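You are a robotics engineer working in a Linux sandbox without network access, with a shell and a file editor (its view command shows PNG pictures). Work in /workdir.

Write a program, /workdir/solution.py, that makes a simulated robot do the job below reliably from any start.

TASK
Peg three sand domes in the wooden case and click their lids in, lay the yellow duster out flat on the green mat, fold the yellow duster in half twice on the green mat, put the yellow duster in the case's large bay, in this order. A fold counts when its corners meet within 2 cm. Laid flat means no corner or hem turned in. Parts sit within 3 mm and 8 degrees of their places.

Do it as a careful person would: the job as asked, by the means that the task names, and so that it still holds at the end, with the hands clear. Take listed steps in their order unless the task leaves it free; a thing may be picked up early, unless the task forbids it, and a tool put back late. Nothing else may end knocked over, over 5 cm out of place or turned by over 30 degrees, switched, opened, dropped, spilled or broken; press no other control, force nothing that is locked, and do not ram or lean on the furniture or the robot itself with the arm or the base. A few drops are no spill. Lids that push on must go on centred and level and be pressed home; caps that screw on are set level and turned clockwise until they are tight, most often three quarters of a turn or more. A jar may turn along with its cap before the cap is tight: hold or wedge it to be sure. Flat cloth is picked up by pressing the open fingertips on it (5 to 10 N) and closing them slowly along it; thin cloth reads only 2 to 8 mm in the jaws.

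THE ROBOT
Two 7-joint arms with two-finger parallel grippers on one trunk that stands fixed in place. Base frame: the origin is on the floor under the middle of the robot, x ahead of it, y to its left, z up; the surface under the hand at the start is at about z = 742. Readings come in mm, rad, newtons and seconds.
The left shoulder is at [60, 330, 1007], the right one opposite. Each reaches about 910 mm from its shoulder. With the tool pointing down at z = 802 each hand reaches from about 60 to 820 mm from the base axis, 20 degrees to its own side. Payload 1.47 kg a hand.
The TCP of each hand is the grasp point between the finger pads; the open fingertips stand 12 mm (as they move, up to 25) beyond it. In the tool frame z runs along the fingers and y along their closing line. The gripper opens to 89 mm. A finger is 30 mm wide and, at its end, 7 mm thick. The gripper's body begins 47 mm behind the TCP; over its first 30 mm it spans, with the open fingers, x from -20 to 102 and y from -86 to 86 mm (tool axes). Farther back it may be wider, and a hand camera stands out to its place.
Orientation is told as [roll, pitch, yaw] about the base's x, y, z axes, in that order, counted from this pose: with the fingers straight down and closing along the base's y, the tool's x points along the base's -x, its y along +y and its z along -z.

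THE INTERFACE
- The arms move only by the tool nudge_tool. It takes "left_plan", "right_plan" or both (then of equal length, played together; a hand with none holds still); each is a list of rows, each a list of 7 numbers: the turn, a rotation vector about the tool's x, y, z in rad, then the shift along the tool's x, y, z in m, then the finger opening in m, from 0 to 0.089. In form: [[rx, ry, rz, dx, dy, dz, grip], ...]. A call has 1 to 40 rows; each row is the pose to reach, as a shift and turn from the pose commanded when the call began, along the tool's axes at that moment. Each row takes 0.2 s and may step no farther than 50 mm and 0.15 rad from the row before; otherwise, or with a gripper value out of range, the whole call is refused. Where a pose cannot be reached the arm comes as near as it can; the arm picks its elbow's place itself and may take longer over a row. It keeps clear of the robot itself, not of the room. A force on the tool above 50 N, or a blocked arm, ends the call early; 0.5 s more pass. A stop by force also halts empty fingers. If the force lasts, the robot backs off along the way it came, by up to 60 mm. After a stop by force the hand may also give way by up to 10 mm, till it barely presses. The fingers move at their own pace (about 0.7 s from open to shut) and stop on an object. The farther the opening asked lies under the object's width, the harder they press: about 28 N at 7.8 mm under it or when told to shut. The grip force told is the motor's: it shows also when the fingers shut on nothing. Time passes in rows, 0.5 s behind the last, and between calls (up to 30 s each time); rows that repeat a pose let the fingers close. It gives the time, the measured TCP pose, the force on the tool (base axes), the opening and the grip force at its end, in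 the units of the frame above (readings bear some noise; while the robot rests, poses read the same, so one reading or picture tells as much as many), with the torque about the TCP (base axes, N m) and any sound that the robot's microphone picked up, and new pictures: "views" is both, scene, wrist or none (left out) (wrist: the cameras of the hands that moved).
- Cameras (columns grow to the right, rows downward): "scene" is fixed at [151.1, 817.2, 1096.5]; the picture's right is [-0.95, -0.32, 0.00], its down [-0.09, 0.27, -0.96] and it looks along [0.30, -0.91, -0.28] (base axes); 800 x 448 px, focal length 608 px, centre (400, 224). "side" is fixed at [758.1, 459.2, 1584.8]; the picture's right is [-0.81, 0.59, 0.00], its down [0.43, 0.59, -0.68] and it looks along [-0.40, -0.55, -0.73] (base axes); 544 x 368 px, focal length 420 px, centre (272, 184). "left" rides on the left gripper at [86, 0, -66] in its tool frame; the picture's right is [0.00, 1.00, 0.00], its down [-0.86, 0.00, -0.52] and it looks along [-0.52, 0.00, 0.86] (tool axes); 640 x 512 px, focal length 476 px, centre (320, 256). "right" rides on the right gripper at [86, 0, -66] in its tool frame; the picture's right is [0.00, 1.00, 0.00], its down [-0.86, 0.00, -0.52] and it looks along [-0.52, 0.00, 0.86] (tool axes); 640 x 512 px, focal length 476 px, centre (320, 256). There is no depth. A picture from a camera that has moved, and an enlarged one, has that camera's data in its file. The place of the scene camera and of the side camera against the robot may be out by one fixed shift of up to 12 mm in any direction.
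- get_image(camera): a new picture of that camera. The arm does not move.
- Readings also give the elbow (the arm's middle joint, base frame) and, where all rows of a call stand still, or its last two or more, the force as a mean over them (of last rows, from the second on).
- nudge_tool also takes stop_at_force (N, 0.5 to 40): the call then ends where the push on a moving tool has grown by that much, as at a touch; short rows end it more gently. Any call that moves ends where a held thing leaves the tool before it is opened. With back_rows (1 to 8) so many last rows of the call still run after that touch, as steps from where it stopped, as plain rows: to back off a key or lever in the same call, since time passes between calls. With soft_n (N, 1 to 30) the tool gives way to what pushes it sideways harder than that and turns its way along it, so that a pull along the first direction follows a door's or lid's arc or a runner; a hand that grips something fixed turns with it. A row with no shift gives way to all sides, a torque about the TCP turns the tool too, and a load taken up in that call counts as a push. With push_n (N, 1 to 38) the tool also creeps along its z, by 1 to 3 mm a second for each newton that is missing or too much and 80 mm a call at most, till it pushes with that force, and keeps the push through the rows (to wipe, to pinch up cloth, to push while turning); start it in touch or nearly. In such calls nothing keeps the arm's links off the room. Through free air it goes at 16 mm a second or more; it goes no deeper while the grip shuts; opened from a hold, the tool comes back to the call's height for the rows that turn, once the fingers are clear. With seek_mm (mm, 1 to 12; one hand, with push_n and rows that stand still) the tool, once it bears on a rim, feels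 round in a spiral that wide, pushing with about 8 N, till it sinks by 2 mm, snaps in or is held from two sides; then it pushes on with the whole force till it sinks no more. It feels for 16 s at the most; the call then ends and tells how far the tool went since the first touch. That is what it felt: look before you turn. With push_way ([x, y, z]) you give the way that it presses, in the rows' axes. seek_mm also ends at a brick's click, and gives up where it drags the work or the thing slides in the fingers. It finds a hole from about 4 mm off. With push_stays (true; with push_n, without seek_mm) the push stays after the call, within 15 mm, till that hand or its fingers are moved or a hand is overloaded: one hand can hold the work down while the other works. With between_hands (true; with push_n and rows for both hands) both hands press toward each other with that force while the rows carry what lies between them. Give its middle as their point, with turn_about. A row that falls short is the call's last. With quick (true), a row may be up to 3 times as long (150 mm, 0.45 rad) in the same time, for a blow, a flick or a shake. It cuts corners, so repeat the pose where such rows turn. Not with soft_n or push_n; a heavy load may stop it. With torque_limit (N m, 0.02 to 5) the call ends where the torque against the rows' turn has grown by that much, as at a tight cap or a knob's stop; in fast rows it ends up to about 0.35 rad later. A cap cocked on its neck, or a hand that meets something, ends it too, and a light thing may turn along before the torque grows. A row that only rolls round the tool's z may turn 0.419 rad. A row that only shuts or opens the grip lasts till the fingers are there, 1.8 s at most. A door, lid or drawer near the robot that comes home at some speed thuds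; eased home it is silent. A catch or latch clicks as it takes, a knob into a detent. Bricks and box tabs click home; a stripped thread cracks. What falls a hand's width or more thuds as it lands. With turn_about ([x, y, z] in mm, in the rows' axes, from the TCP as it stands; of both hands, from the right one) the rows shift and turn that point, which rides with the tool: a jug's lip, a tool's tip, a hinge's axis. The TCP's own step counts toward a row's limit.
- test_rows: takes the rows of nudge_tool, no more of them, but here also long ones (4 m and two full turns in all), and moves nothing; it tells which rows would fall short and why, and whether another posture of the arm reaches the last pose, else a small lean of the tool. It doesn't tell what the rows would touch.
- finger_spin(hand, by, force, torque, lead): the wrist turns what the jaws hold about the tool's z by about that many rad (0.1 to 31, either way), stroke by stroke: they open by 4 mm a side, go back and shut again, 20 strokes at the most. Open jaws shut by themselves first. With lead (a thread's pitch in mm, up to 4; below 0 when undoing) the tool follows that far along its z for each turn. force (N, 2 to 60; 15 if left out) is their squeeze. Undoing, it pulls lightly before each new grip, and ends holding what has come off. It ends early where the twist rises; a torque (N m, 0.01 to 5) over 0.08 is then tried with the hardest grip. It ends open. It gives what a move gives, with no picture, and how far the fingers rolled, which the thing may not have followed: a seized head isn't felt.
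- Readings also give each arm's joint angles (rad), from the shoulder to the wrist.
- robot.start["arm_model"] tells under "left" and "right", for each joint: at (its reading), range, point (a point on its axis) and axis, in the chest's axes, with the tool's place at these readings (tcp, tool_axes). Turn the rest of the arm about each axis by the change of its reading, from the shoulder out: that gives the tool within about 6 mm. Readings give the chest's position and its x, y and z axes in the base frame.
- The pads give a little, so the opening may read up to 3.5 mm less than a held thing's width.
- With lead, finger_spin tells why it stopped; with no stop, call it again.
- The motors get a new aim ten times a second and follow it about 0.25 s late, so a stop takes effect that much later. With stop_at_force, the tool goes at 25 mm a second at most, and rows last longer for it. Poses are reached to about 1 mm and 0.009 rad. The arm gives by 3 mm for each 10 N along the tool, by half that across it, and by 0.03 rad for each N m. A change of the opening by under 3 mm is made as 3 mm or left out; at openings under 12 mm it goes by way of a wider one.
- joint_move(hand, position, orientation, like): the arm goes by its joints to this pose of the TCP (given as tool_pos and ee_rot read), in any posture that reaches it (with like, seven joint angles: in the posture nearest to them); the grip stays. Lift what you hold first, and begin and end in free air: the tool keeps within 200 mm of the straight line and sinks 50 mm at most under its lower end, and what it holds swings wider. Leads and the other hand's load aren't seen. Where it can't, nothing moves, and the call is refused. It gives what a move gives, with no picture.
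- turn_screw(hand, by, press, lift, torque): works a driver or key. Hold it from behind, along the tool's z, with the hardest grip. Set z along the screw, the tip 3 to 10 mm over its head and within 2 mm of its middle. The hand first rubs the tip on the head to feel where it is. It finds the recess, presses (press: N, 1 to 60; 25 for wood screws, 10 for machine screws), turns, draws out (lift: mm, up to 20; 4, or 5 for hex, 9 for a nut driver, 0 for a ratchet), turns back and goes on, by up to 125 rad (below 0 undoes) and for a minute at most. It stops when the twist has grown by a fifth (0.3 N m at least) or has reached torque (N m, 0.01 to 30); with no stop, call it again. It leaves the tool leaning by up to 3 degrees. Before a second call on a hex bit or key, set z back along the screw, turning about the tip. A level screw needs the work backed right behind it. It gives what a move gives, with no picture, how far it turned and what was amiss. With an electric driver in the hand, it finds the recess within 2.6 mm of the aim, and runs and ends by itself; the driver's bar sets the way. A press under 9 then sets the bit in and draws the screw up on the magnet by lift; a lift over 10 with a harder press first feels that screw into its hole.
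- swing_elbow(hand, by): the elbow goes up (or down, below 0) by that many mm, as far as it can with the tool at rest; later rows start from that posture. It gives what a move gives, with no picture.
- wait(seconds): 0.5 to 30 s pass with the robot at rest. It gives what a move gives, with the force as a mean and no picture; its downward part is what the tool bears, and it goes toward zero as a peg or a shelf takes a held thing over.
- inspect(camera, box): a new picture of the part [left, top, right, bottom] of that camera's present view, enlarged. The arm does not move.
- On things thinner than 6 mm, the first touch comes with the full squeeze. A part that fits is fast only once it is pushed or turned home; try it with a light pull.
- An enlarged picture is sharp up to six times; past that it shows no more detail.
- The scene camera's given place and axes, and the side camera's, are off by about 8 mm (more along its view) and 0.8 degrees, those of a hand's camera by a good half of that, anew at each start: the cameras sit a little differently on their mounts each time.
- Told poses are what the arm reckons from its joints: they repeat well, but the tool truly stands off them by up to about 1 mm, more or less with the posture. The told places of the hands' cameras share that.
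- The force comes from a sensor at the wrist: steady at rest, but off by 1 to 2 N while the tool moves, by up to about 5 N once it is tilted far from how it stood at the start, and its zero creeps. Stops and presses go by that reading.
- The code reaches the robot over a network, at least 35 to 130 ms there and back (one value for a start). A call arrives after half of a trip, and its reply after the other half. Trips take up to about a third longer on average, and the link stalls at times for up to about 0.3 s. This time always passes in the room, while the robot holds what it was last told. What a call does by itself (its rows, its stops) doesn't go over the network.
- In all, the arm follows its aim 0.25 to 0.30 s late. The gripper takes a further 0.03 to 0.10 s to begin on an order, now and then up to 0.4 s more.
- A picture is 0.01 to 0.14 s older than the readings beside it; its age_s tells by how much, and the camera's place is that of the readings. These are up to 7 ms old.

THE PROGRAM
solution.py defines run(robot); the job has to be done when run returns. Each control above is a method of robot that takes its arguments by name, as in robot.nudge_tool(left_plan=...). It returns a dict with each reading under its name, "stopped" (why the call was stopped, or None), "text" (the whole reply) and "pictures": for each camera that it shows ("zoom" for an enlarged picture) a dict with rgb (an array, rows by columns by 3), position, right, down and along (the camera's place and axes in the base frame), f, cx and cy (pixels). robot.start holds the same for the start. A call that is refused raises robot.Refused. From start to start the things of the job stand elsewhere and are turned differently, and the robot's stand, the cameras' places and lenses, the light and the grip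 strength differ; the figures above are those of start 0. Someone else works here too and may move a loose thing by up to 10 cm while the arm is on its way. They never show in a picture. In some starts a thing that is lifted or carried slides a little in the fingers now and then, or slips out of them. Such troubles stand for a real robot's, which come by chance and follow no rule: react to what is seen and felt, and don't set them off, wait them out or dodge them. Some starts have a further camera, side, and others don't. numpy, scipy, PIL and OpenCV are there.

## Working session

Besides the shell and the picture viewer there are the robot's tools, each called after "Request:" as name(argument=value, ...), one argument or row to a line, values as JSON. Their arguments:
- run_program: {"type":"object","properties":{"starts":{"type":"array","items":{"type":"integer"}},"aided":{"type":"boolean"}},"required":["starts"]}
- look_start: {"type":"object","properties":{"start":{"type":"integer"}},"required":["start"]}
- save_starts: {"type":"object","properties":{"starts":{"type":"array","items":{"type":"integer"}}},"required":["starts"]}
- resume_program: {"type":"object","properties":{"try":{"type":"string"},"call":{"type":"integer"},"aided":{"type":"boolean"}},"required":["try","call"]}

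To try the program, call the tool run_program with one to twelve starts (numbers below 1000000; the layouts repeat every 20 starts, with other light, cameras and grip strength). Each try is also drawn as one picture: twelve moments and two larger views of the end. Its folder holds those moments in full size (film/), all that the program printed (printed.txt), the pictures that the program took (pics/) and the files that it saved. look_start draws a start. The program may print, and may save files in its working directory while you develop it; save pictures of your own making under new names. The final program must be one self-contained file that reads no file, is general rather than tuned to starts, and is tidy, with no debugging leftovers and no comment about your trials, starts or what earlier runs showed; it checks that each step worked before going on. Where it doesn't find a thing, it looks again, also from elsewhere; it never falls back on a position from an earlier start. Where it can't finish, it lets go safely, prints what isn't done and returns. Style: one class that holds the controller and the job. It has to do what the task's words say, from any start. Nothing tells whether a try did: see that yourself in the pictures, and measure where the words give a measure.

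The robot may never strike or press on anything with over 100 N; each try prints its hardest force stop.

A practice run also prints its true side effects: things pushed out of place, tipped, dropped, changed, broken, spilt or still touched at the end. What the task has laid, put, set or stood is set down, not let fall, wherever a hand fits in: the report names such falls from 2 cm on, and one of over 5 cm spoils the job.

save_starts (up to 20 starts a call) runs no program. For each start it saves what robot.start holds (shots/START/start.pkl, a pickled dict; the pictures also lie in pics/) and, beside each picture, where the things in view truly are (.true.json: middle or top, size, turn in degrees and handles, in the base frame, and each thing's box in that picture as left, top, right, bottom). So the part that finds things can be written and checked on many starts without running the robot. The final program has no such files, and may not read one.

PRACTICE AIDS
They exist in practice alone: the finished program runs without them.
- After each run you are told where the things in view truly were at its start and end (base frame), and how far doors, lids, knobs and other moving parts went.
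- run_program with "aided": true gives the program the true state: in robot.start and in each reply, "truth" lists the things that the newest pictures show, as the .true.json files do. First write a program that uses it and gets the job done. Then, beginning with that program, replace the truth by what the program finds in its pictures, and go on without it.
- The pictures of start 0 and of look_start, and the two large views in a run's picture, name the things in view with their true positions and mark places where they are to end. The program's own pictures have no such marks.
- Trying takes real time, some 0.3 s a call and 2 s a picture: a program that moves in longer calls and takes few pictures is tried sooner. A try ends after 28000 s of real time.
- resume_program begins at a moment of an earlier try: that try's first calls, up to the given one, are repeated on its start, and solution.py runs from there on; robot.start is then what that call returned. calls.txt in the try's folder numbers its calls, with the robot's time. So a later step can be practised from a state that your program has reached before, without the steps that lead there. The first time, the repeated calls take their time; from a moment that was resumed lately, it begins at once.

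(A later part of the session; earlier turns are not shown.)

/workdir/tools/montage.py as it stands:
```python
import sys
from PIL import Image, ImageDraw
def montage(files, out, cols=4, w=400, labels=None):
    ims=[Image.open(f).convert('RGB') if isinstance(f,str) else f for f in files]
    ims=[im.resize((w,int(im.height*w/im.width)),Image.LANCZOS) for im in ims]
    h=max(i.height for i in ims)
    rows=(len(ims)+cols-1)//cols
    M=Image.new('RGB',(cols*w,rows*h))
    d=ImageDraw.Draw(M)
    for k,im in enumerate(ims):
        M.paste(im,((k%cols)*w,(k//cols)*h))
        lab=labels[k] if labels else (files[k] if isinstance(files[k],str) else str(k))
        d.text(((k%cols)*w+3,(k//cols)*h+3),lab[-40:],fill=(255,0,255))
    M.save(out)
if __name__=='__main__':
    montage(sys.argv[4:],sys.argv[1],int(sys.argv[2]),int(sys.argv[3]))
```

```bash
cd /workdir; cat src/z_debug.py; cat src/c_fit.py | cut -c1-220; cat src/x_parts.py; cat tools/sum.py
```

```text
    def log(self, *a, **k):
        print('%6.1f' % self.reply["t"], *a, flush=True, **k)
    def notes(self):
        return [l[:100] for l in self.reply['text'].split('\n') if not l.startswith(('hardest', 'left_', 'right_', 'chest', 't:', 'truth', 'stops so', 'hardest', 'left joints', 'right joints', 'stopped in'))]
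    def say(self, tag, hands):
        self.log(tag, ' | '.join('%s %s o%s F%s w%s ff%s' % (h[0], self.read(h, 'tool_pos').tolist(), np.round(self.attitude[h], 2).tolist(), self.read(h, 'wrist_force').tolist(), self.read(h, 'width'), self.read(h, 'finger_force')) for h in hands), *self.notes())
    def watch(self):
        r = self.reply
        with open('track.txt', 'a') as f:
            f.write(json.dumps({k: (np.asarray(v).tolist() if k != 'text' else [l for l in v.split('\n') if not l.startswith(('left_', 'right_', 'chest', 't:', 'truth'))]) for k, v in r.items() if k not in ('pictures', 'truth')}) + '\n')
        if r['stopped'] and 'as much as was asked' not in r['stopped']: self.log('STOPPED', r['stopped'], self.notes())
    def keep(self, pic, name):
        self.shots += 1
        name = 'p%02d_%s' % (self.shots, name)
        Image.fromarray(np.asarray(pic['rgb'])).save(name + '.png')
        d = {k: np.asarray(v).tolist() for k, v in pic.items() if k not in ('rgb', 'soft')}; d['truth'] = self.truth; d['t'] = self.reply['t']
        if name.endswith('_right'): self.log('PIC', name)
        json.dump(d, open(name + '.json', 'w'))
    def thing(self, name):
        found = [t for t in self.truth or [] if t['name'] == name]
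        return found[0] if found else None
    def cloth_truth(self):
        d = self.thing('yellow duster')
        if d:
            c = np.array(d['own_corners'])
            self.log('  TRUE corners', np.round(c).astype(int).tolist(), 'open', d['lies_open'], 'top', d['top_z'], 'dist', [int(norm(c[i] - c[j])) for i, j in ((0, 1), (1, 2), (2, 3), (3, 0), (0, 2), (1, 3))])


    def tell(self, tag, part):
        near = [t for t in self.truth or [] if t['name'].endswith(part.solid.kind)]
        t = min(near, key=lambda t: norm(t['centre'] - part.centre)) if near else None
        self.log(tag, part.solid.kind, np.round(part.centre, 1), 'tilt %.1f az %.2f match %.2f score %.0f' % (np.degrees(part.tilt), bearing(part.axis), part.match, part.score), 'true %s %s' % (t['centre'], t['tilt']) if t and tag[:3] in ('top', 'bot') else '')

    def show(self, name):
        shape = self.find_duster(name); q = self.square_of(shape)
        self.log('SHAPE', name, 'area', round(shape.area), q and ('sides', np.round(q.sides).tolist(), 'wavy', round(q.wavy), 'blunt', np.round(q.blunt).tolist(), 'skew', round(q.skew)))
        return q

    def setup(self, name):
        s = self.STATES[name]
        self.mounts = dict(zip(HANDS, np.array(s['cal']).reshape(2, 6)))
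        self.mat, self.near_x, self.case = np.array(s['mat']), s['near'], np.array(s['case'])
        self.wall, self.left_y = self.mat[1] - 30, self.case[1] - 170

    def peek(self, aim, half, name, camera='scene'):
        if not hasattr(self, 'fixed'):
            self.fixed = {k: np.array(v) for k, v in self.robot.get_image(camera=camera)['pictures'][camera].items() if k in ('position', 'right', 'down', 'along', 'f', 'cx', 'cy')}
        c = project(self.fixed, aim); size = np.array([1.5, 1]) * half * self.fixed['f'] / norm(aim - self.fixed['position'])
        c = np.clip(c, size, np.array([800, 448]) - size)
        told = self.robot.inspect(camera=camera, box=[int(v) for v in (*(c - size), *(c + size))])['pictures']['zoom']
        self.shots += 1
        Image.fromarray(np.asarray(told['rgb'])).save('p%02d_%s.png' % (self.shots, name))

    def true_corners(self, tag, name=None):
        self.picture('right', name)
        if name: self.picture('left', name)
        c = np.array(self.thing('yellow duster')['own_corners'])
        self.log('  TRUE', tag, np.round(c - UP * TABLE).astype(int).tolist())
        return c

    def gaps(self, tag):
        d = self.thing('yellow duster')
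        if d:
            c = np.array(d['own_corners']); dist = norm(c[:, None] - c)
            self.log('GAPS', tag, np.round(c - [*c[:, :2].mean(0), TABLE]).astype(int).tolist(), 'near', np.round(np.sort(dist, 1)[:, 1]).tolist(), 'max %.0f' % dist.max())

    def fold_test(self, square, stage=0):
        if stage < 1:
            self.first_fold(square)
            square = self.show('fold1'); self.gaps('fold1')
        if stage < 2:
            self.second_fold(square)
        elif stage < 3:
            self.smooth(self.hem_of(square, np.array([1.0, 0])), 'left', TABLE)
        square = self.show('fold2'); self.gaps('fold2')
        self.zoom('right', at(square.centre, TABLE), 110, 'zoom2')
        if self.mode['one']:
            self.stow_by_one(square)
        else:
            self.slide(square, np.array([self.near_x + 90, self.left_y - 85]))
            square = self.show('slid'); self.gaps('slid')
            self.stow(square)
        self.travel({'left': (*self.view_pose('left', at(self.case[:2] + [37, 0], TABLE), 400, -1.5 * np.pi), 89), 'right': self.rest_pose('right')}, 860)
        self.picture('left', 'bay'); self.gaps('bay')

    def brief(self, s):
        return s and 'cost %.2f gap %.0f %s' % (s.cost, s.gap, [np.round(a, 2).tolist() for a in s.attitudes.values()])

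    # ------------------------------------------------------------------ fitting turned things to pictures

    @staticmethod
    def outline(solid, slant):
        """The edges of an upright solid that show from (sin slant, 0, cos slant): points and their tangents."""
        key = round(slant / 0.04)
        if key not in solid.outlines:
            eye = np.array([np.sin(key * 0.04), 0, np.cos(key * 0.04)])
            turn = np.linspace(0, 2 * np.pi, 181)
            out = np.outer(np.cos(turn), np.cross([0, 1, 0], eye)) + np.outer(np.sin(turn), [0, 1, 0])
            loops = [np.c_[r * heading(turn).T, np.full(len(turn), z)] for r, z in solid.rings]
            for part in solid.parts:
                r, z = part[np.argmax(np.c_[norm(out[:, :2]), out[:, 2]] @ part.T, 1)].T
                loops.append(np.c_[r[:, None] * unit(out[:, :2]), z])
            points, tangents = [], []
            for loop in loops:
                run = np.r_[0, np.cumsum(norm(np.diff(loop, axis=0)))]
                marks = np.linspace(0, run[-1], int(run[-1] / solid.step), endpoint=False)
                here, ahead, behind = (np.stack([np.interp(marks + d, run, c, period=run[-1]) for c in loop.T], 1)
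                                       for d in (0, 0.3, -0.3))
                fresh = np.all([norm(here[:, None] - p).min(1) > 0.55 * solid.step for p in points] + [marks >= 0], 0)
                points.append(here[fresh] if fresh.any() else here[:1])
                tangents.append((ahead - behind)[fresh] if fresh.any() else (ahead - behind)[:1])
            points, tangents = np.concatenate(points), unit(np.concatenate(tangents))
            ray = points[:, None] + np.linspace(0.3, 2.5 * solid.radius, 70)[:, None] * eye
            hidden = sum((norm(ray[..., :2]) < np.interp(ray[..., 2], p[:, 1], p[:, 0], 0, 0) - 0.1).any(1) for p in solid.parts)
            solid.outlines[key] = points[hidden == 0], tangents[hidden == 0]
        return solid.outlines[key]

    def edges_of(self, solid, pic, centre, axis):
        """A solid's edges as offsets from its middle, their pixels, and their normals in the picture."""
        eye = unit(pic['position'] - centre)
        side = unit(np.cross(axis, eye + 1e-5))
        frame = np.stack([np.cross(side, axis), side, axis])
        points, tangents = (v @ frame for v in self.outline(solid, np.arccos(np.clip(eye @ axis, -1, 1))))
        pixels = project(pic, centre + points)
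        return points, pixels, unit(project(pic, centre + points + 0.1 * tangents) - pixels) @ [[0, 1], [-1, 0]]

    def likely_poses(self, solid, pics, guess, reach, axes):
        """Tries the solid along all these axes and at every shift within reach; gives the best few (middle, axis)."""
        scores, sights = 0, []
        for pic in pics:
            cell = 0.4 * solid.step
            size, half = pic['f'] * cell / norm(guess - pic['position']), int(reach / cell)
            small = cv2.resize(np.sqrt(pic['rgb'].astype(np.float32)), None, None, 1 / size, 1 / size, cv2.INTER_AREA)
            dx, dy = (cv2.Sobel(small, -1, *d) / 8 for d in ((1, 0), (0, 1)))
            slopes = np.stack([norm(dx * np.cos(a) + dy * np.sin(a)) for a in np.arange(8) * np.pi / 8])
            sharp = np.maximum(slopes - 0.7 * np.roll(slopes, 4, 0), 0)
            pad = half + int(1.5 * solid.radius / cell) + 3
            marks = np.pad(sharp / (sharp + 0.35) - 0.3, ((0, 0), (pad, pad), (pad, pad)))
            windows = np.lib.stride_tricks.sliding_window_view(marks, (2 * half + 1,) * 2, (1, 2))
            best, pixels = [], []
            for axis in axes:
                _, uv, normals = self.edges_of(solid, pic, guess, axis)
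                u, v = np.clip(np.round((uv + 0.5) / size - 0.5).astype(int) + pad - half, 0, np.array(windows.shape[2:0:-1]) - 1).T
                votes = windows[np.round(bearing(normals) * 8 / np.pi).astype(int) % 8, v, u].sum(0)
                best.append(votes.max())
                pixels.append((np.array(np.unravel_index(votes.argmax(), votes.shape))[::-1] - half) * size)
            scores = scores + np.array(best)
            sights.append(unit(rays(pic, project(pic, guess) + np.array(pixels))))
        found = []
        for k in np.argsort(-scores):
            if len(found) < 5 and all(axes[k] @ axis < 0.96 for _, axis in found):
                across = [np.eye(3) - np.outer(s[k], s[k]) for s in sights]
                centre = np.linalg.solve(sum(across) + 1e-3 * np.eye(3), sum(a @ p['position'] for a, p in zip(across, pics)) + 1e-3 * guess)
                found.append((centre, axes[k]))
        return found

    def refine(self, solid, pics, centre, axis, give=5.0, tilt_give=0.3):
        """Draws a solid's pose onto the pictures' edges, from a pose that is right within give (mm) and tilt_give.
        Each camera may stand a little off its told place."""
        first, first_axis, slips = centre, axis, np.zeros((len(pics), 3))
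        for reach in solid.step * np.array([1.2, 1.0, 0.7, 0.5, 0.35, 0.25, 0.2, 0.2]):
            weights = 1 / np.r_[np.broadcast_to(give, 3), [tilt_give] * 3, [0.25] * slips.size]
            rows = [np.c_[np.diag(weights), weights * np.r_[first - centre, np.cross(axis, first_axis), -slips.ravel()]],
                    np.r_[0, 0, 0, 100 * axis, np.zeros(slips.size + 1)][None]]
            matches = []
            for k, pic in enumerate(pics):
                points, pixels, normals = self.edges_of(solid, pic, centre + slips[k], axis)
                scale = pic['f'] / ((centre - pic['position']) @ pic['along'])
                off, weight = self.nearest_edges(pic, pixels, normals, reach * scale, max(1.0, 0.07 * scale))
                across = normals[:, :1] * pic['right'] + normals[:, 1:] * pic['down']
                across = across - pic['along'] * (across * rays(pic, pixels)).sum(1, keepdims=True)
                rows.append(np.c_[across, np.cross(points, across), np.kron(np.eye(len(pics))[k], across), off / scale]
                            * np.sqrt(weight)[:, None] / (2 * reach))
                matches.append(weight)
            rows = np.concatenate(rows)
            move = np.linalg.lstsq(rows[:, :-1], rows[:, -1], rcond=None)[0]
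            centre, axis, slips = centre + move[:3], Rotation.from_rotvec(move[3:6]).apply(axis), slips + move[6:].reshape(-1, 3)
        return SimpleNamespace(solid=solid, centre=centre, axis=axis, tilt=np.arccos(np.clip(axis[2], -1, 1)), slips=slips,
                               match=min(m.mean() for m in matches), score=sum((m - 0.25).sum() for m in matches))

    @staticmethod
    def nearest_edges(pic, pixels, normals, reach, gap):
        """How far along its normal each pixel's nearest edge lies, and how much (0 to 1) that edge is to be trusted."""
        if 'soft' not in pic:
            pic['soft'] = cv2.GaussianBlur(np.sqrt(pic['rgb'].astype(np.float32)), (0, 0), 1.0)
        steps = np.linspace(-2, 2, 33) * reach
        ahead, behind = (cv2.remap(pic['soft'], (pixels[:, None] + normals[:, None] * (steps[:, None] + d)).astype(np.float32),
                                   None, cv2.INTER_LINEAR, borderMode=cv2.BORDER_REPLICATE) for d in (gap, -gap))
        jump = norm(ahead - behind)
        peak = (jump[:, 1:-1] >= np.maximum(jump[:, :-2], jump[:, 2:])) * jump[:, 1:-1]
        merit = peak ** 2 / (peak ** 2 + 0.6 ** 2) * np.exp(-(steps[1:-1] / reach) ** 2)
        return steps[1 + merit.argmax(1)], merit.max(1)

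    def fit(self, solid, pics, guess, reach, tilt=np.pi, about=UP):
        """The pose of a solid that lies within reach of guess and within tilt of an axis, and how well it matches."""
        poses = self.likely_poses(solid, pics, guess, reach, np.r_[[about], AXES[AXES @ about > np.cos(tilt)]])
        return max((self.refine(solid, pics, *pose) for pose in poses), key=lambda f: f.score)

    def fit_upright(self, solid, pics, guess, reach):
        """The place of a solid that is known to stand upright at the height of guess."""
        centre = self.likely_poses(solid, pics, guess, reach, UP[None])[0][0]
        centre = on_plane(pics[0], project(pics[0], centre), guess[2])
        return self.refine(solid, pics, centre, UP, (3, 3, 0.05), 0.005)

    def test(self):
        self.mode = dict(parts=7)
        self.survey()
        self.log('domes', self.fit_parts(DOME, self.pegged, self.peg_dome))
        if all(self.pegged): self.log('lids', self.fit_parts(LID, self.lidded, self.click_lid))
        self.travel({h: self.rest_pose(h) for h in HANDS}, 860)


def run(robot):
    import traceback, io, contextlib
    job = Job(robot)
    with open('log.txt', 'w') as f, contextlib.redirect_stdout(f):
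        try:
            job.test()
        except Exception:
            print(traceback.format_exc())
    print('real %.0f' % (time.time() - job.t0), job.pegged, job.lidded)
import sys,re,glob
for d in sorted(glob.glob('/workdir/runs/%s*'%sys.argv[1])):
    L=open(d+'/log.txt').read().split('\n'); out=[]
    for l in L:
        m=re.search(r"cant': ([\d.]+).*free': (\d+)",l)
        if m: out.append('[c%s f%s]'%m.groups())
        m=re.search(r'ROUND after (\S+) area (\d+)',l)
        if m: out.append('%s'%m[1] if m[1]!='inf' and int(m[1])<100 else '(%d%%)'%(int(m[2])/1030))
        m=re.search(r' DO (.*)',l)
        if m: out.append(m[1].replace(' ','_').replace('stroke','S').replace('again','s').replace('hem','H')+'>')
        if 'TROUBLE' in l or 'MISS' in l or 'RELAY' in l or 'STOPPED' in l or 'Error' in l: out.append('{'+l.strip()[:70]+'}')
        if l.endswith('FLAT'): out.append('\n   FLAT@'+l.split()[0])
        m=re.search(r'GAPS (\w+) .* near (\[.*\]) max (\d+)',l)
        if m: out.append('%s:%s'%(m[1],m[3] if int(m[3])<250 else sorted(set(map(int,eval(m[2]))))))
    print(d[-2:],' '.join(out).replace('> ','>'))
```

```bash
cd /workdir; python3 tools/sum.py 044 | cut -c1-420 | grep -A0 FLAT; cat tools/pics.py; ls runs/044_start75 | tr '\n' ' '
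```

```text
   FLAT@134.1 released:[17, 20] fold1:[4, 17] freed:38 smoothed:31 patted:30 rightside:30 fold2:30 slid:30 {297.5 TROUBLE! the duster's corners do not meet}
--
   FLAT@198.5 {211.1 MISS ['right'] {'left': array(2.2), 'right': array(1.5)}} {217.0 TROUBLE! a pinch missed}
--
   FLAT@358.4 released:[3, 12] fold1:[4, 12] freed:38 smoothed:23 patted:25 rightside:17 fold2:17 slid:16 freed:40 baypat:23 bay:23
--
   FLAT@326.0 released:[6, 13] fold1:[5, 10] freed:25 smoothed:26 patted:26 rightside:27 fold2:27 slid:27 freed:80 baypat:92 bay:92 {546.4 TROUBLE! the duster's corners do not meet}
--
   FLAT@511.6 released:[12, 26] fold1:[11, 29] freed:174 smoothed:189 patted:187 rightside:181 fold2:181 slid:186 freed:166 baypat:174 bay:174 {723.6 TROUBLE! the duster hangs over the rim of the bay}
--
   FLAT@331.6 released:[4, 23] fold1:[2, 21] freed:31 smoothed:28 patted:27 rightside:27 fold2:27 slid:27 freed:30 baypat:25 bay:25
--
   FLAT@238.9 released:[3, 28] fold1:[10, 20] freed:145 smoothed:150 patted:150 rightside:155 fold2:155 slid:157 freed:151 baypat:162 bay:162
--
   FLAT@478.7 released:[8, 14] fold1:[4, 5] freed:18 smoothed:13 patted:13 rightside:13 fold2:13 slid:12 freed:124 baypat:131 bay:131
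--
   FLAT@458.7 released:[4] fold1:[4, 6] {563.1 STOPPED stopped in row 11 (right hand): the held thing left the } {563.1 TROUBLE! stopped in row 11 (right hand): the held thing left the}
"""pics.py cols size pattern... : ortho views of hand pictures with true corners"""
import sys,glob,json; sys.path[:0]=['/workdir','/workdir/tools']
from seq import *
n=int(sys.argv[1]); size=int(sys.argv[2]); ims=[]; labs=[]
for pat in sys.argv[3:]:
    for f in sorted(glob.glob(pat)):
        j=json.load(open(f[:-3]+'json'))
        ims.append(draw(dict(f=f,truth=[x for x in j.get('truth') or [] if x['name']=='yellow duster'],pin=[]),min(1900//n,630),size)); labs.append(f.split('start')[1])
montage(ims,'/workdir/tmp/a.png',n,ims[0].size[0],labs)
calls.txt film film.png log.txt p01_A_left.json p01_A_left.png p02_A_right.json p02_A_right.png p03_B_left.json p03_B_left.png p04_B_right.json p04_B_right.png p05_C_left.json p05_C_left.png p06_C_right.json p06_C_right.png p07_C_left.json p07_C_left.png p08_C_right.json p08_C_right.png p09_over_left.json p09_over_left.png p10_top_right.json p10_top_right.png p11_top_right.json p11_top_right.png p12_top_right.json p12_top_right.png p13_top_right.json p13_top_right.png p14_top_right.json p14_top_right.png p15_top_right.json p15_top_right.png p16_top_right.json p16_top_right.png p17_top_right.json p17_top_right.png p18_top_right.json p18_top_right.png p19_top_right.json p19_top_right.png p20_top_right.json p20_top_right.png p21_top_right.json p21_top_right.png p22_top_right.json p22_top_right.png p23_top_right.json p23_top_right.png p24_corner_left.json p24_corner_left.png p25_corner_right.json p25_corner_right.png p26_fold1_right.json p26_fold1_right.png p27_astride_left.json p27_astride_left.png p28_pinched_left.json p28_pinched_left.png p29_astride_right.json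 p29_astride_right.png p30_pinched_right.json p30_pinched_right.png p31_corner_left.json p31_corner_left.png p32_smoothed_right.json p32_smoothed_right.png p33_patted_right.json p33_patted_right.png p34_rightside_right.json p34_rightside_right.png p35_fold2_right.json p35_fold2_right.png p36_over_left.json p36_over_left.png p37_slid_right.json p37_slid_right.png p38_astride_left.json p38_astride_left.png p39_pinched_left.json p39_pinched_left.png p40_astride_right.json p40_astride_right.png p41_pinched_right.json p41_pinched_right.png p42_baypat_left.json p42_baypat_left.png p43_bay_left.json p43_bay_left.png pics printed.txt solution.py track.txt 
```

```bash
cd /workdir; python3 tools/montage.py tmp/a.png 3 640 runs/044_start{75,66,72,67,63,61}/p*_fold1_right.png; python3 tools/montage.py tmp/b.png 3 640 runs/044_start{75,63,61,64,67}/p*_fold2_right.png runs/044_start75/p32*.png
```

```text
(no output)
```

View /workdir/tmp/a.png

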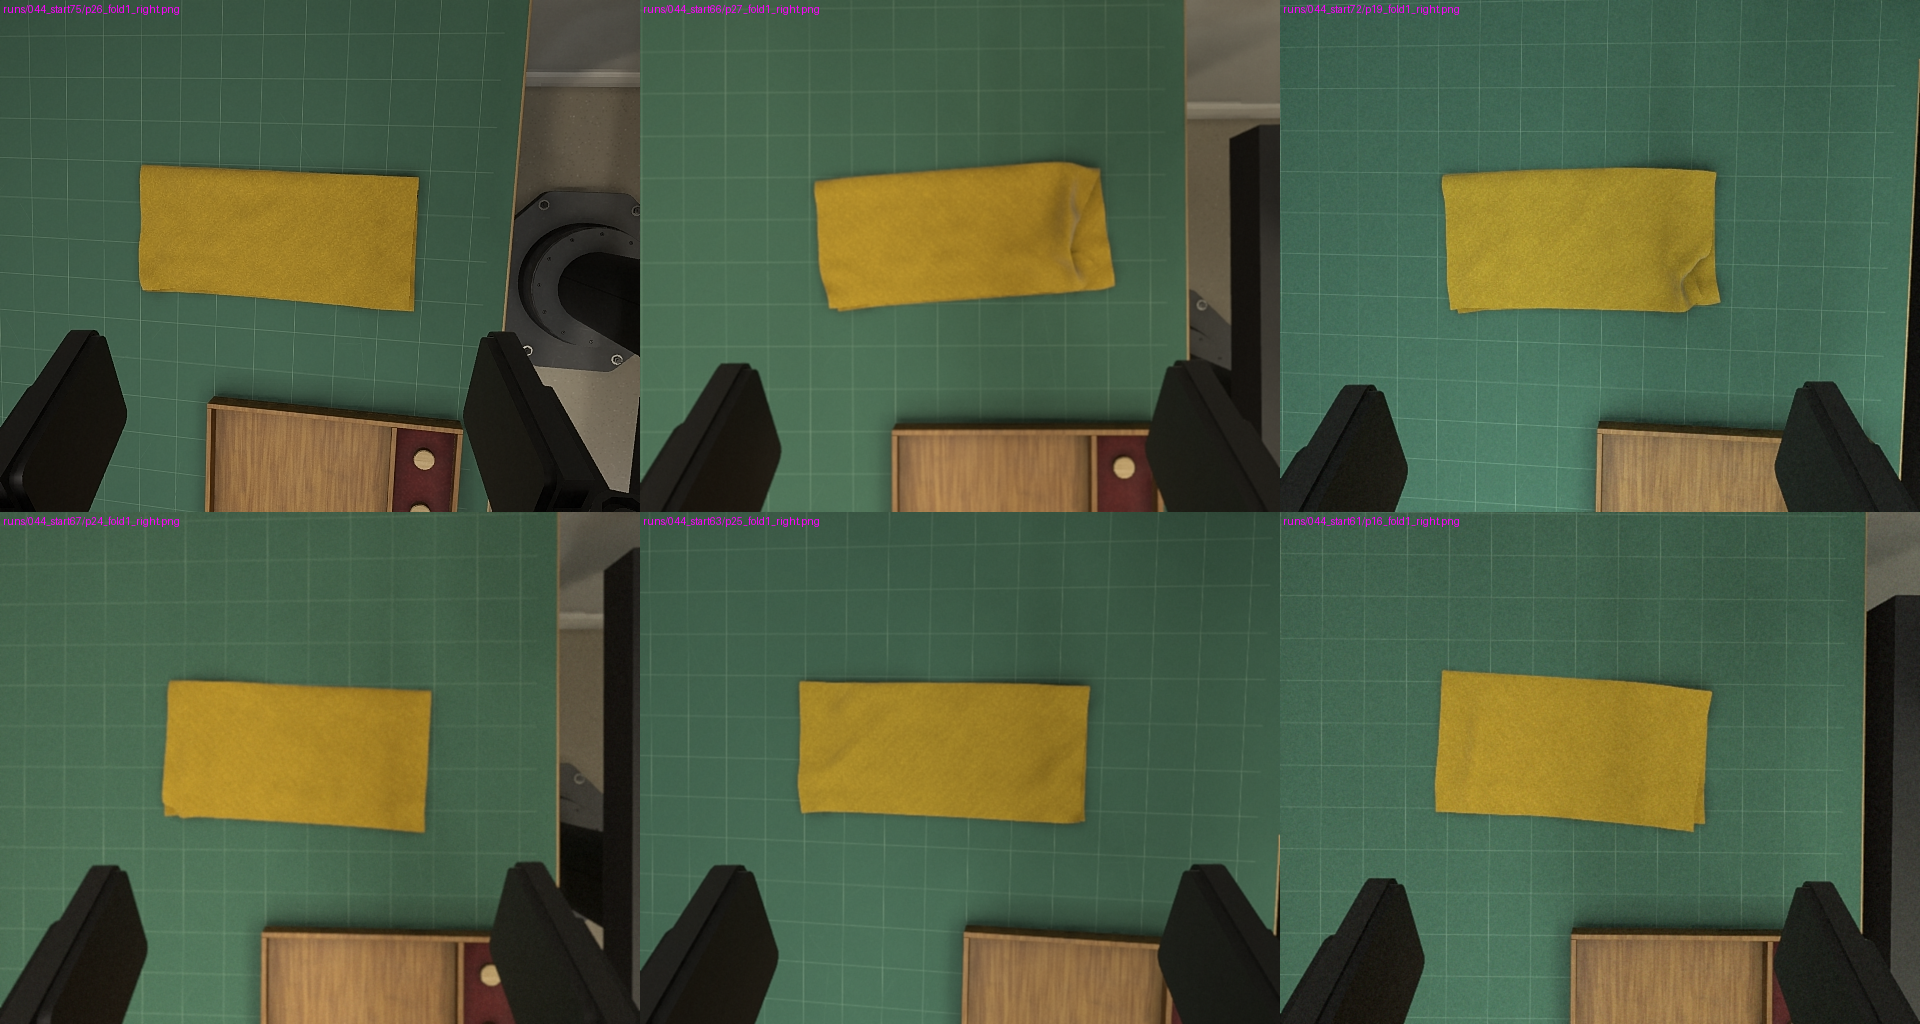

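View /workdir/tmp/b.png

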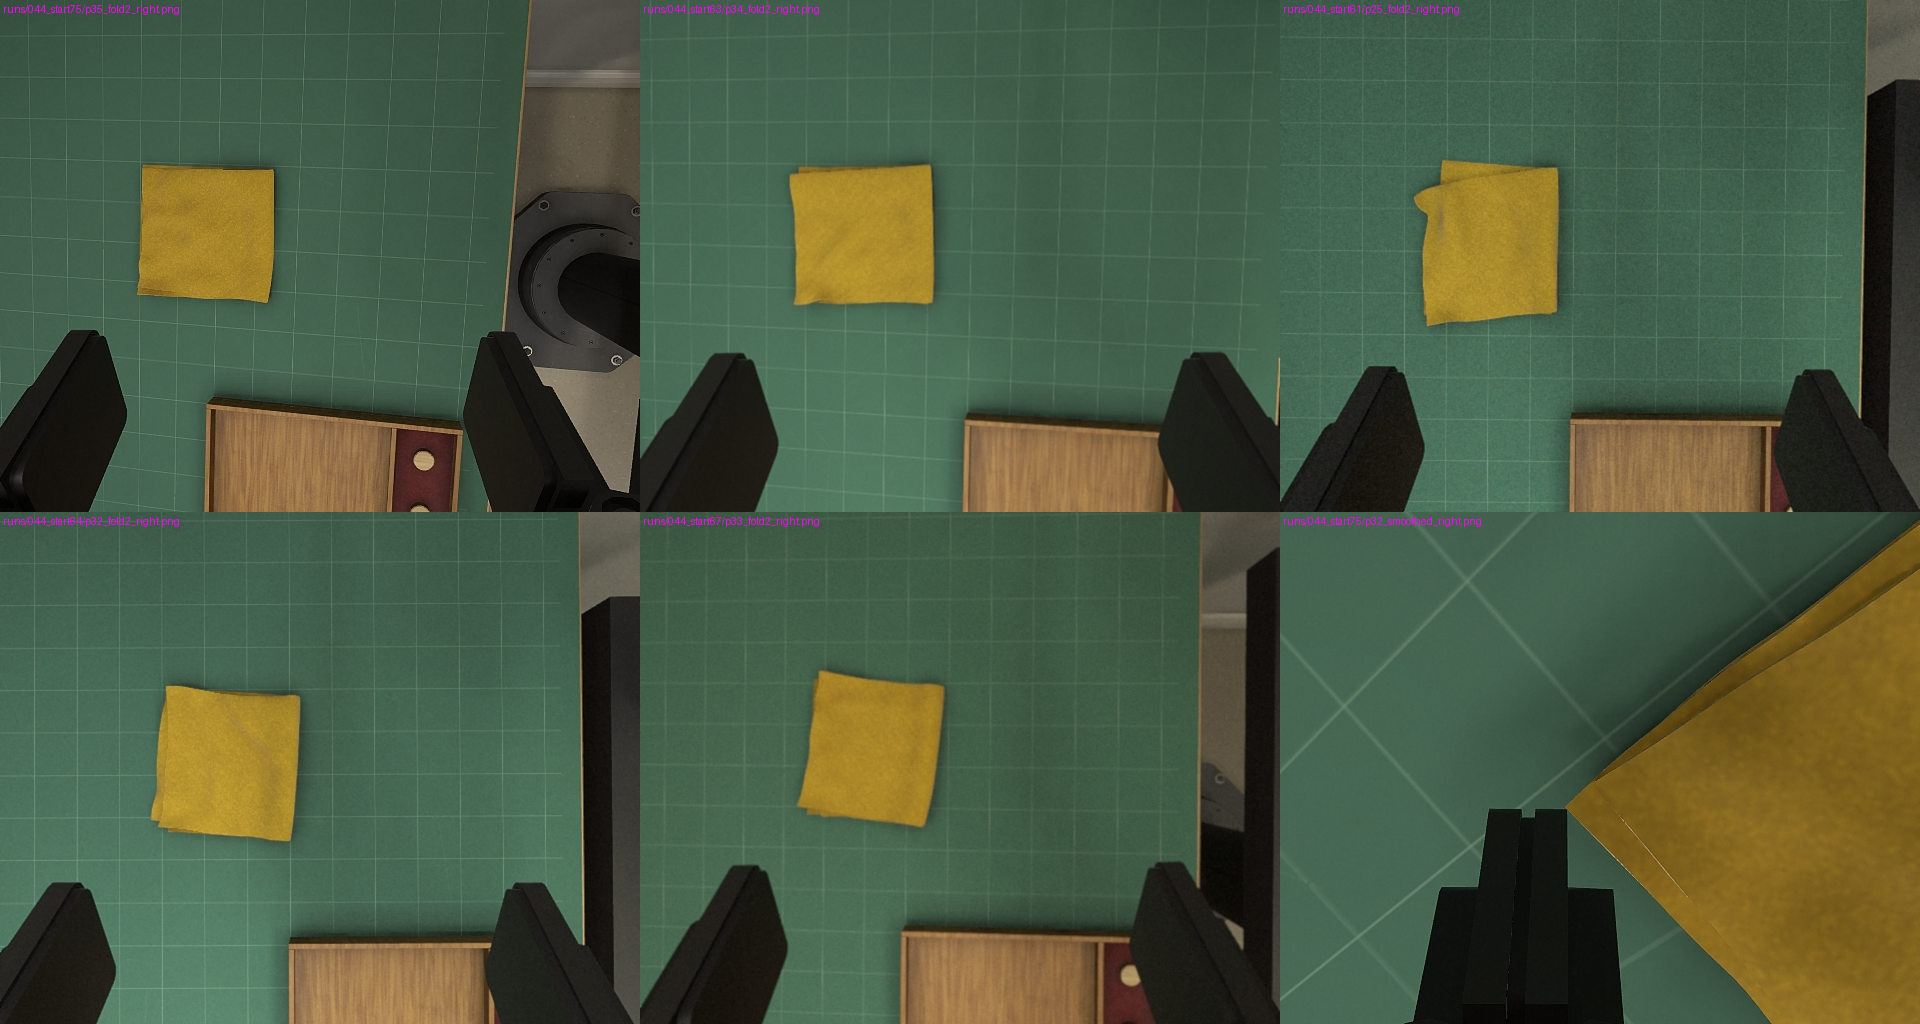

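```bash
cd /workdir; cat src/x_grip.py src/x_scoop.py | cut -c1-200; grep -l "x_grip\|def grip_test\|GRIP" runs/*/solution.py | head; ls runs | tr '\n' ' ' | sed 's/_start/:/g' | cut -c1-2500
```

```text
    MODE = dict(film=True, tuck=5, rise=3)

    def stand(self, h, xy, ridge, opening, lean=0.0, cant=np.zeros(2)):
        easy = self.easy_yaw(h, xy)
        yaw = easy + wrap(bearing(ridge) - easy, np.pi)
        pose = self.pose_at(at(xy, TABLE), np.r_[yaw, lean * ridge + cant], opening)
        self.hover({h: opening}, {h: [pose]}, 40)
        return pose

    def squeeze(self, h, corner, into, depth, lean):
        opening = 2 * depth + 12
        pose = self.stand(h, corner + into * (depth - 14.5), into, opening, lean)
        self.gather({h: pose}, {h: opening}, {h: np.zeros(3)})
        self.true_corners('held'); self.zoom(h, self.fingertip(h), 50, 'held')
        self.shift([h], -UP * 18, step=10)
        self.shift([h], 0, grip=opening, hold=3)
        self.lift([h], 45)
        c = self.true_corners('free'); self.zoom(h, at(corner, TABLE), 50, 'free')
        return c

    def test(self):
        self.setup('021_start33')
        self.mode = dict(self.MODE)
        self.picture('left'); self.picture('right')
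        c = self.true_corners('start')
        for depth, lean in ((20, -0.1), (20, -0.1), (26, -0.1)):
            self.log('SQUEEZE', depth, lean)
            c = self.squeeze('right', np.array([max(c[0, 0], c[3, 0]), max(c[0, 1], c[3, 1])]), unit([-1, -1]), depth, lean)
        self.log('SQUEEZE crease')
        c = self.squeeze('right', np.array([366.0, -368]), unit([1, 1]), 22, -0.1)
        self.travel({'right': (*self.view_pose('right', at([520, -290], TABLE), 480, -1.5 * np.pi), 89)}, 860)
        h = 'left'
        pose = self.stand(h, c[2, :2] + [30, -30], np.array([1.0, 0]), 0)
        self.play({h: [(pose.place + UP * 5, pose.attitude, None)]}, step=22)
        self.shift([h], 0, push_n=3, hold=3)
        self.shift([h], np.array([-3.0, -10, 0]), push_n=3, hold=1, step=5)
        self.lift([h], 30)
        c = self.true_corners('shifted')
        for overlap in (5, 5, 3):
            self.log('MARGIN', overlap)
            spot = self.spot(c[1, :2] + [18, -overlap - 19], 0.0, np.array([0, -1.0]), 38, cant=0.04, anchored=True, spread=True)
            pose = self.stand(h, spot.xy, np.array([1.0, 0]), 38, 0.0, spot.inward * spot.cant)
            try:
                self.pinch({h: spot}, {h: [pose]}, clear=40, tries=1)
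            except Trouble as e:
                self.log(e)
            self.true_corners('held'); self.zoom(h, self.fingertip(h), 50, 'held')
            self.shift([h], -UP * 12, step=10)
            self.release({h: spot}, None)
            c = self.true_corners('free')
        self.picture('right', 'top')

    MODE = dict(film=True, tuck=5, rise=3, grips2=[(20, 66), (24, 74), (28, 82)], grips4=[(26, 76), (30, 84), (36, 88)], inset4=44, drift=0.35, ends=(-1, -1), lean4=0.4, one=False)

    def test(self):
        self.setup('021_start33')
        self.mode = dict(self.MODE)
        self.picture('left')
        self.fold_test(None, 3)
002:17 002:2 003:0 004:0 004:11 004:16 004:6 005:0 005:10 005:14 005:6 006:0 006:1 006:11 006:14 006:16 006:17 006:3 006:6 007:0 007:1 007:10 007:11 007:14 007:16 007:17 007:19 007:3 007:5 007:6 007:7 008:5 009:0 009:1 009:10 009:14 009:16 009:17 009:3 009:5 009:7 010:17 011:10 012:10 013:10 014:10 015:10 016:0 016:1 016:11 016:12 016:13 016:16 016:17 016:19 016:2 016:3 016:4 016:9 017:0 017:11 017:13 017:16 017:17 017:19 017:2 017:6 017:9 018:0 018:17 018:9 019:0 019:11 019:13 019:16 019:17 019:19 019:2 019:9 020:20 020:21 020:22 020:23 020:25 020:26 020:30 020:33 020:34 020:35 020:37 020:38 021:20 021:21 021:22 021:23 021:25 021:26 021:30 021:33 021:34 021:35 021:37 021:38 022:33 023:33 024:33 025:33 026:33 027:33 028:33 029:33 030:33 031:33 032:33 033:33 034:33 035:33 036:33 037:33 038:33 039:33 040:33 041:25 042:30 043:40 043:42 043:44 043:45 043:46 043:47 043:48 043:50 043:51 043:55 043:58 043:59 044:60 044:61 044:62 044:63 044:64 044:66 044:67 044:69 044:71 044:72 044:75 044:78 
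```

```bash
cd /workdir; for r in 02{2,3,4,5,6,7,8,9} 03{0,1,2,3,4,5,6,7,8,9} 040; do d=runs/${r}_start33; echo "$r $(stat -c %y $d/log.txt | cut -c12-16) $(cat $d/printed.txt | tail -1 | cut -c1-30) calls $(wc -l < $d/calls.txt) t $(head -1 $d/log.txt | cut -c1-7)-$(tail -1 $d/log.txt | cut -c1-7) $(grep -o 'GAPS [a-z0-9]* \|max [0-9]*$' $d/log.txt | tr -d '\n' | sed 's/GAPS//g; s/max //g' | cut -c1-150)"; done; grep -n "def second_fold" -A22 runs/022_start33/solution.py | cut -c1-190
```

```text
022 01:07 real 82 calls 101 t  125.8 - 156.4  
023 01:18 real 365 calls 153 t  125.8 - 235.7   fold1 318 fold2 219 bay 213
024 01:26 real 331 calls 168 t  156.4 - 242.4  
025 01:39 real 461 calls 164 t  125.8 -  fold1 313
026 01:57 real 484 calls 193 t  125.8 - 247.2   fold1 318 fold2 145 bay 189
027 02:05 real 183 calls 138 t  163.7 - 200.7  
028 02:10 real 155 calls 111 t  125.8 -  fold1 316
029 02:31 real 27 calls 75 t  125.8 - 
030 02:35 real 198 calls 120 t  125.9 - 
031 02:46 real 548 calls 183 t  125.9 -  fold1 316
032 03:00 real 483 calls 193 t  180.0 - 258.8   fold2 41 bay 42
033 03:35 real 57 calls 127 t  180.1 - 
034 03:44 real 400 calls 231 t  178.3 - 312.1  
035 04:02 real 98 calls 89 t  125.9 - 
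036 04:17 real 826 calls 233 t  125.9 - 307.0   fold1 310 fold2 43 bay 59
037 04:33 real 602 calls 193 t  125.9 - 264.8   fold1 312 fold2 161 bay 178
038 04:51 real 438 calls 204 t  180.1 - 276.4   fold2 42 bay 73
039 05:04 real 191 calls 223 t  239.8 - 300.6   fold2 17 bay 21
040 05:10 real 309 calls 253 t  255.7 - 347.7   fold2 17 slid 19 bay 17
1667:    def second_fold(self, strip):
1668-        plan = self.plan_second_fold(strip.corners)
1669-        if plan is None:
1670-            raise Trouble('the second fold is out of reach')
1671-        self.lay_by_two(plan)
1672-        return plan.lay
1673-
1674-    def stow(self, square, way):
1675-        """Scoops up the last fold, which faces this way, at both ends, and drags the duster down into the bay."""
1676-        k = int(np.argmax((square.corners + np.roll(square.corners, -1, 0)) @ way))
1677-        corners = np.roll(square.corners, -k, 0)
1678-        inward = perp(unit(corners[1] - corners[0]))
1679-        left, right = self.both_ways(*(SimpleNamespace(point=p) for p in corners[:2]))[0]
1680-        across = unit(left.point - right.point)
1681-        opening = self.mode['stow']
1682-        spots = {h: self.spot(end.point - s * across * 26 + inward * (opening / 2 - self.mode['out']), bearing(across), inward, opening,
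1683-                              lean=-0.15 * s, cant=self.mode['cant'], least=3.0, anchored=self.mode['anchored'], spread=True)
1684-                 for h, end, s in (('left', left, 1), ('right', right, -1))}
1685-        plan = self.plan_pair(spots, self.lay(placed([BAY_OFFSET - 52, 0], self.case), self.case[2] + np.pi / 2, -heading(self.case[2]),
1686-                                              SIDE / 2 - 25, floor=CASE_FLOOR + 3, lean=0.15, clear=55))
1687-        if plan is None:
1688-            raise Trouble('the bay is out of reach')
1689-        self.lay_by_two(plan)
```

```bash
cd /workdir; grep -n "def plan_second_fold" -A20 runs/022_start33/solution.py | cut -c1-200; cat runs/022_start33/log.txt | cut -c1-200 | tail -22; cat runs/024_start33/log.txt | cut -c1-170 | grep -v "PIC" | head -50
```

```text
1662:    def plan_second_fold(self, c):
1663-        spots = self.middle_spots(c, int(norm(c[2] - c[1]) > norm(c[1] - c[0])), self.mode['inset'], -self.mode['b2'], 0.15, least=self.mode['least2'], opening=self.mode['open2'])
1664-        middle = np.array([self.near_x + 70, self.left_y - 75])
1665-        return self.plan_pair(spots, self.lay(middle, np.pi / 2 - 0.25, -heading(-0.25), SIDE / 2 - 10, floor=TABLE + 3, lean=0.15))
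1666-
1667-    def second_fold(self, strip):
1668-        plan = self.plan_second_fold(strip.corners)
1669-        if plan is None:
1670-            raise Trouble('the second fold is out of reach')
1671-        self.lay_by_two(plan)
1672-        return plan.lay
1673-
1674-    def stow(self, square, way):
1675-        """Scoops up the last fold, which faces this way, at both ends, and drags the duster down into the bay."""
1676-        k = int(np.argmax((square.corners + np.roll(square.corners, -1, 0)) @ way))
1677-        corners = np.roll(square.corners, -k, 0)
1678-        inward = perp(unit(corners[1] - corners[0]))
1679-        left, right = self.both_ways(*(SimpleNamespace(point=p) for p in corners[:2]))[0]
1680-        across = unit(left.point - right.point)
1681-        opening = self.mode['stow']
1682-        spots = {h: self.spot(end.point - s * across * 26 + inward * (opening / 2 - self.mode['out']), bearing(across), inward, opening,
 125.8   TRUE before [[688, -514, 1], [376, -509, 4], [376, -180, 6], [687, -178, 2]]
 131.4 press l [385.8, -194.2, 767.7] o[-4.71, 0.04, -0.0] F[-1.8, 2.6, 8.7] w30.1 ff0.9 | r [387.0, -488.4, 767.7] o[-4.71, 0.04, 0.0] F[-2.2, 1.1, 9.3] w30.8 ff0.9
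 135.0 shut l [394.3, -193.5, 768.0] o[-4.71, 0.05, -0.0] F[0.1, 0.1, 2.3] w2.1 ff19.5 | r [395.0, -487.9, 769.0] o[-4.71, 0.04, 0.0] F[-0.4, 0.4, 0.0] w2.1 ff20.0
 136.1 lifted l [394.8, -192.9, 791.5] o[-4.71, 0.04, 0.0] F[0.0, 0.1, -0.3] w2.1 ff19.4 | r [394.9, -488.1, 794.1] o[-4.71, 0.04, 0.0] F[-0.3, 0.4, -0.1] w2.1 ff19.7
 136.1 PIC p02_scooped_right
 136.1   TRUE scooped [[688, -515, 1], [396, -500, 38], [396, -180, 39], [687, -178, 2]]
 139.2 PIC p05_apex_right
 139.2   TRUE apex [[650, -511, 1], [426, -499, 158], [426, -180, 161], [651, -175, 2]]
 139.2 span 295.0684533499263 far 300.00263669761404
 143.5 PIC p08_near_right
 143.5   TRUE near [[650, -511, 1], [613, -502, 40], [612, -180, 44], [651, -175, 2]]
 146.0 end l [624.0, -189.2, 779.1] o[-4.71, 0.2, -0.25] F[-1.0, -0.3, 0.9] w2.1 ff19.9 | r [627.9, -490.2, 776.3] o[-4.71, 0.0, 0.0] F[-0.6, 0.4, 0.2] w2.1 ff20.0
 146.0 PIC p11_end_right
 146.0   TRUE end [[650, -511, 1], [628, -502, 20], [627, -179, 24], [651, -175, 2]]
 148.6 PIC p14_open_right
 148.6   TRUE open [[650, -511, 1], [642, -503, 3], [645, -181, 5], [651, -175, 2]]
 151.0 short left 6.7 0.003 ['left hand out of reach, approached as far as the arm can: row 3 (row 3: the arm is stretched; short ']
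 151.0 PIC p17_swept_right
 151.0   TRUE swept [[650, -511, 1], [642, -503, 3], [645, -181, 5], [651, -175, 2]]
 156.4 PIC p20_fold1_right
 156.4   TRUE corners [[650, -511, 743], [642, -503, 745], [645, -181, 747], [651, -175, 744]] open 0.52 top 758.0 dist [11, 322, 9, 336, 330, 328]
 156.4 SHAPE fold1 area 52822 ('sides', [158.0, 331.0, 157.0, 336.0], 'wavy', 4, 'blunt', [1.0, 2.0, 1.0, 1.0], 'skew', 1)
 156.4 TRIAL 0 34 0.08 8 1 5 0.0
 161.7 press r [641.6, -489.8, 767.6] o[-4.71, -0.07, -0.0] F[-1.7, 1.8, 8.4] w35.3 ff1.4
 163.0 close r [637.6, -490.0, 768.4] o[-4.71, -0.07, -0.0] F[1.4, 0.7, 7.2] w23.4 ff1.2
 164.4 close r [631.5, -490.5, 768.8] o[-4.71, -0.07, -0.01] F[1.1, 0.7, 7.5] w11.2 ff0.2
 170.5 shut r [628.6, -489.6, 769.1] o[-4.71, -0.08, -0.0] F[0.4, 0.3, 2.6] w3.1 ff11.6
 171.9 lifted r [627.8, -489.9, 791.9] o[-4.71, -0.08, -0.0] F[-0.8, 0.1, -0.5] w3.1 ff10.8
 174.6 TRIAL 1 34 0.16 8 1 2 0.0
 178.9 press r [644.1, -420.3, 768.9] o[-4.71, -0.15, -0.0] F[0.9, 0.4, 5.6] w34.6 ff0.8
 180.3 close r [639.0, -420.5, 768.0] o[-4.71, -0.15, 0.0] F[1.0, 0.6, 6.3] w24.1 ff1.6
 181.8 close r [634.1, -420.2, 769.3] o[-4.71, -0.15, -0.0] F[1.3, 0.6, 8.4] w11.5 ff0.5
 183.3 shut r [633.0, -419.7, 769.5] o[-4.71, -0.15, 0.0] F[0.8, 1.2, 7.3] w2.4 ff24.0
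 184.7 short right 6.6 0.008 []
 184.7 lifted r [629.8, -420.5, 788.8] o[-4.71, -0.16, 0.0] F[-0.7, 0.2, -0.4] w1.8 ff24.0
 187.0 TRIAL 2 44 0.1 8 1 2 0.0
 191.4 press r [637.5, -350.2, 766.9] o[-4.71, -0.09, -0.0] F[0.9, 0.4, 5.8] w44.8 ff1.2
 193.3 close r [628.9, -350.1, 767.4] o[-4.71, -0.1, -0.0] F[-1.7, 0.3, 10.1] w26.9 ff1.7
 194.7 close r [622.6, -350.1, 768.5] o[-4.71, -0.09, 0.0] F[1.5, 0.1, 7.9] w11.2 ff1.0
 200.8 shut r [621.2, -349.7, 768.1] o[-4.71, -0.09, -0.01] F[0.8, 0.6, 4.6] w3.5 ff7.4
 202.2 lifted r [618.7, -349.6, 789.8] o[-4.71, -0.1, -0.01] F[-0.5, 0.6, -0.2] w3.5 ff7.4
 204.7 TRIAL 3 34 0.08 16 1 2 0.0
 209.0 press r [645.2, -280.6, 767.2] o[-4.71, -0.07, 0.0] F[1.8, 0.0, 11.9] w35.7 ff2.0
 210.9 close r [641.0, -280.1, 768.6] o[-4.71, -0.05, -0.0] F[2.7, 0.0, 15.2] w23.1 ff2.4
 212.2 close r [636.3, -280.3, 769.9] o[-4.72, -0.05, 0.0] F[3.7, 0.4, 16.6] w12.2 ff2.0
 218.3 shut r [634.8, -280.1, 769.4] o[-4.72, -0.06, 0.0] F[3.0, 0.2, 13.0] w3.5 ff9.7
 219.6 short right 13.2 0.023 []
 219.6 lifted r [628.9, -280.8, 782.6] o[-4.72, -0.08, 0.0] F[-0.8, 0.6, -0.2] w2.4 ff6.8
 222.1 TRIAL 4 34 0.1 8 -1 2 0.0
 226.4 press r [643.3, -209.5, 769.9] o[-4.71, -0.09, 0.0] F[0.7, 0.2, 6.7] w34.3 ff0.4
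 227.7 close r [648.2, -209.6, 769.2] o[-4.71, -0.09, 0.0] F[-0.4, 0.0, 6.8] w21.7 ff0.3
 229.2 close r [652.1, -209.0, 768.6] o[-4.71, -0.1, 0.0] F[-2.9, 0.0, 8.0] w12.9 ff0.6
 235.3 shut r [653.1, -209.0, 769.1] o[-4.71, -0.1, 0.0] F[-0.8, 0.2, 6.0] w1.0 ff0.1
 237.2 lifted r [651.2, -209.8, 789.2] o[-4.71, -0.11, 0.0] F[-0.8, 0.2, -0.2] w0.0 ff20.2
 242.4   TRUE corners [[677, -511, 749], [678, -503, 752], [710, -207, 744], [686, -181, 744]] open 0.49 top 767.0 dist [8, 297, 35, 330, 305, 322]
 242.4 SHAPE after area 50492 ('sides', [161.0, 329.0, 146.0, 328.0], 'wavy', 17, 'blunt', [3.0, 3.0, 9.0, 1.0], 'skew', 5)
```

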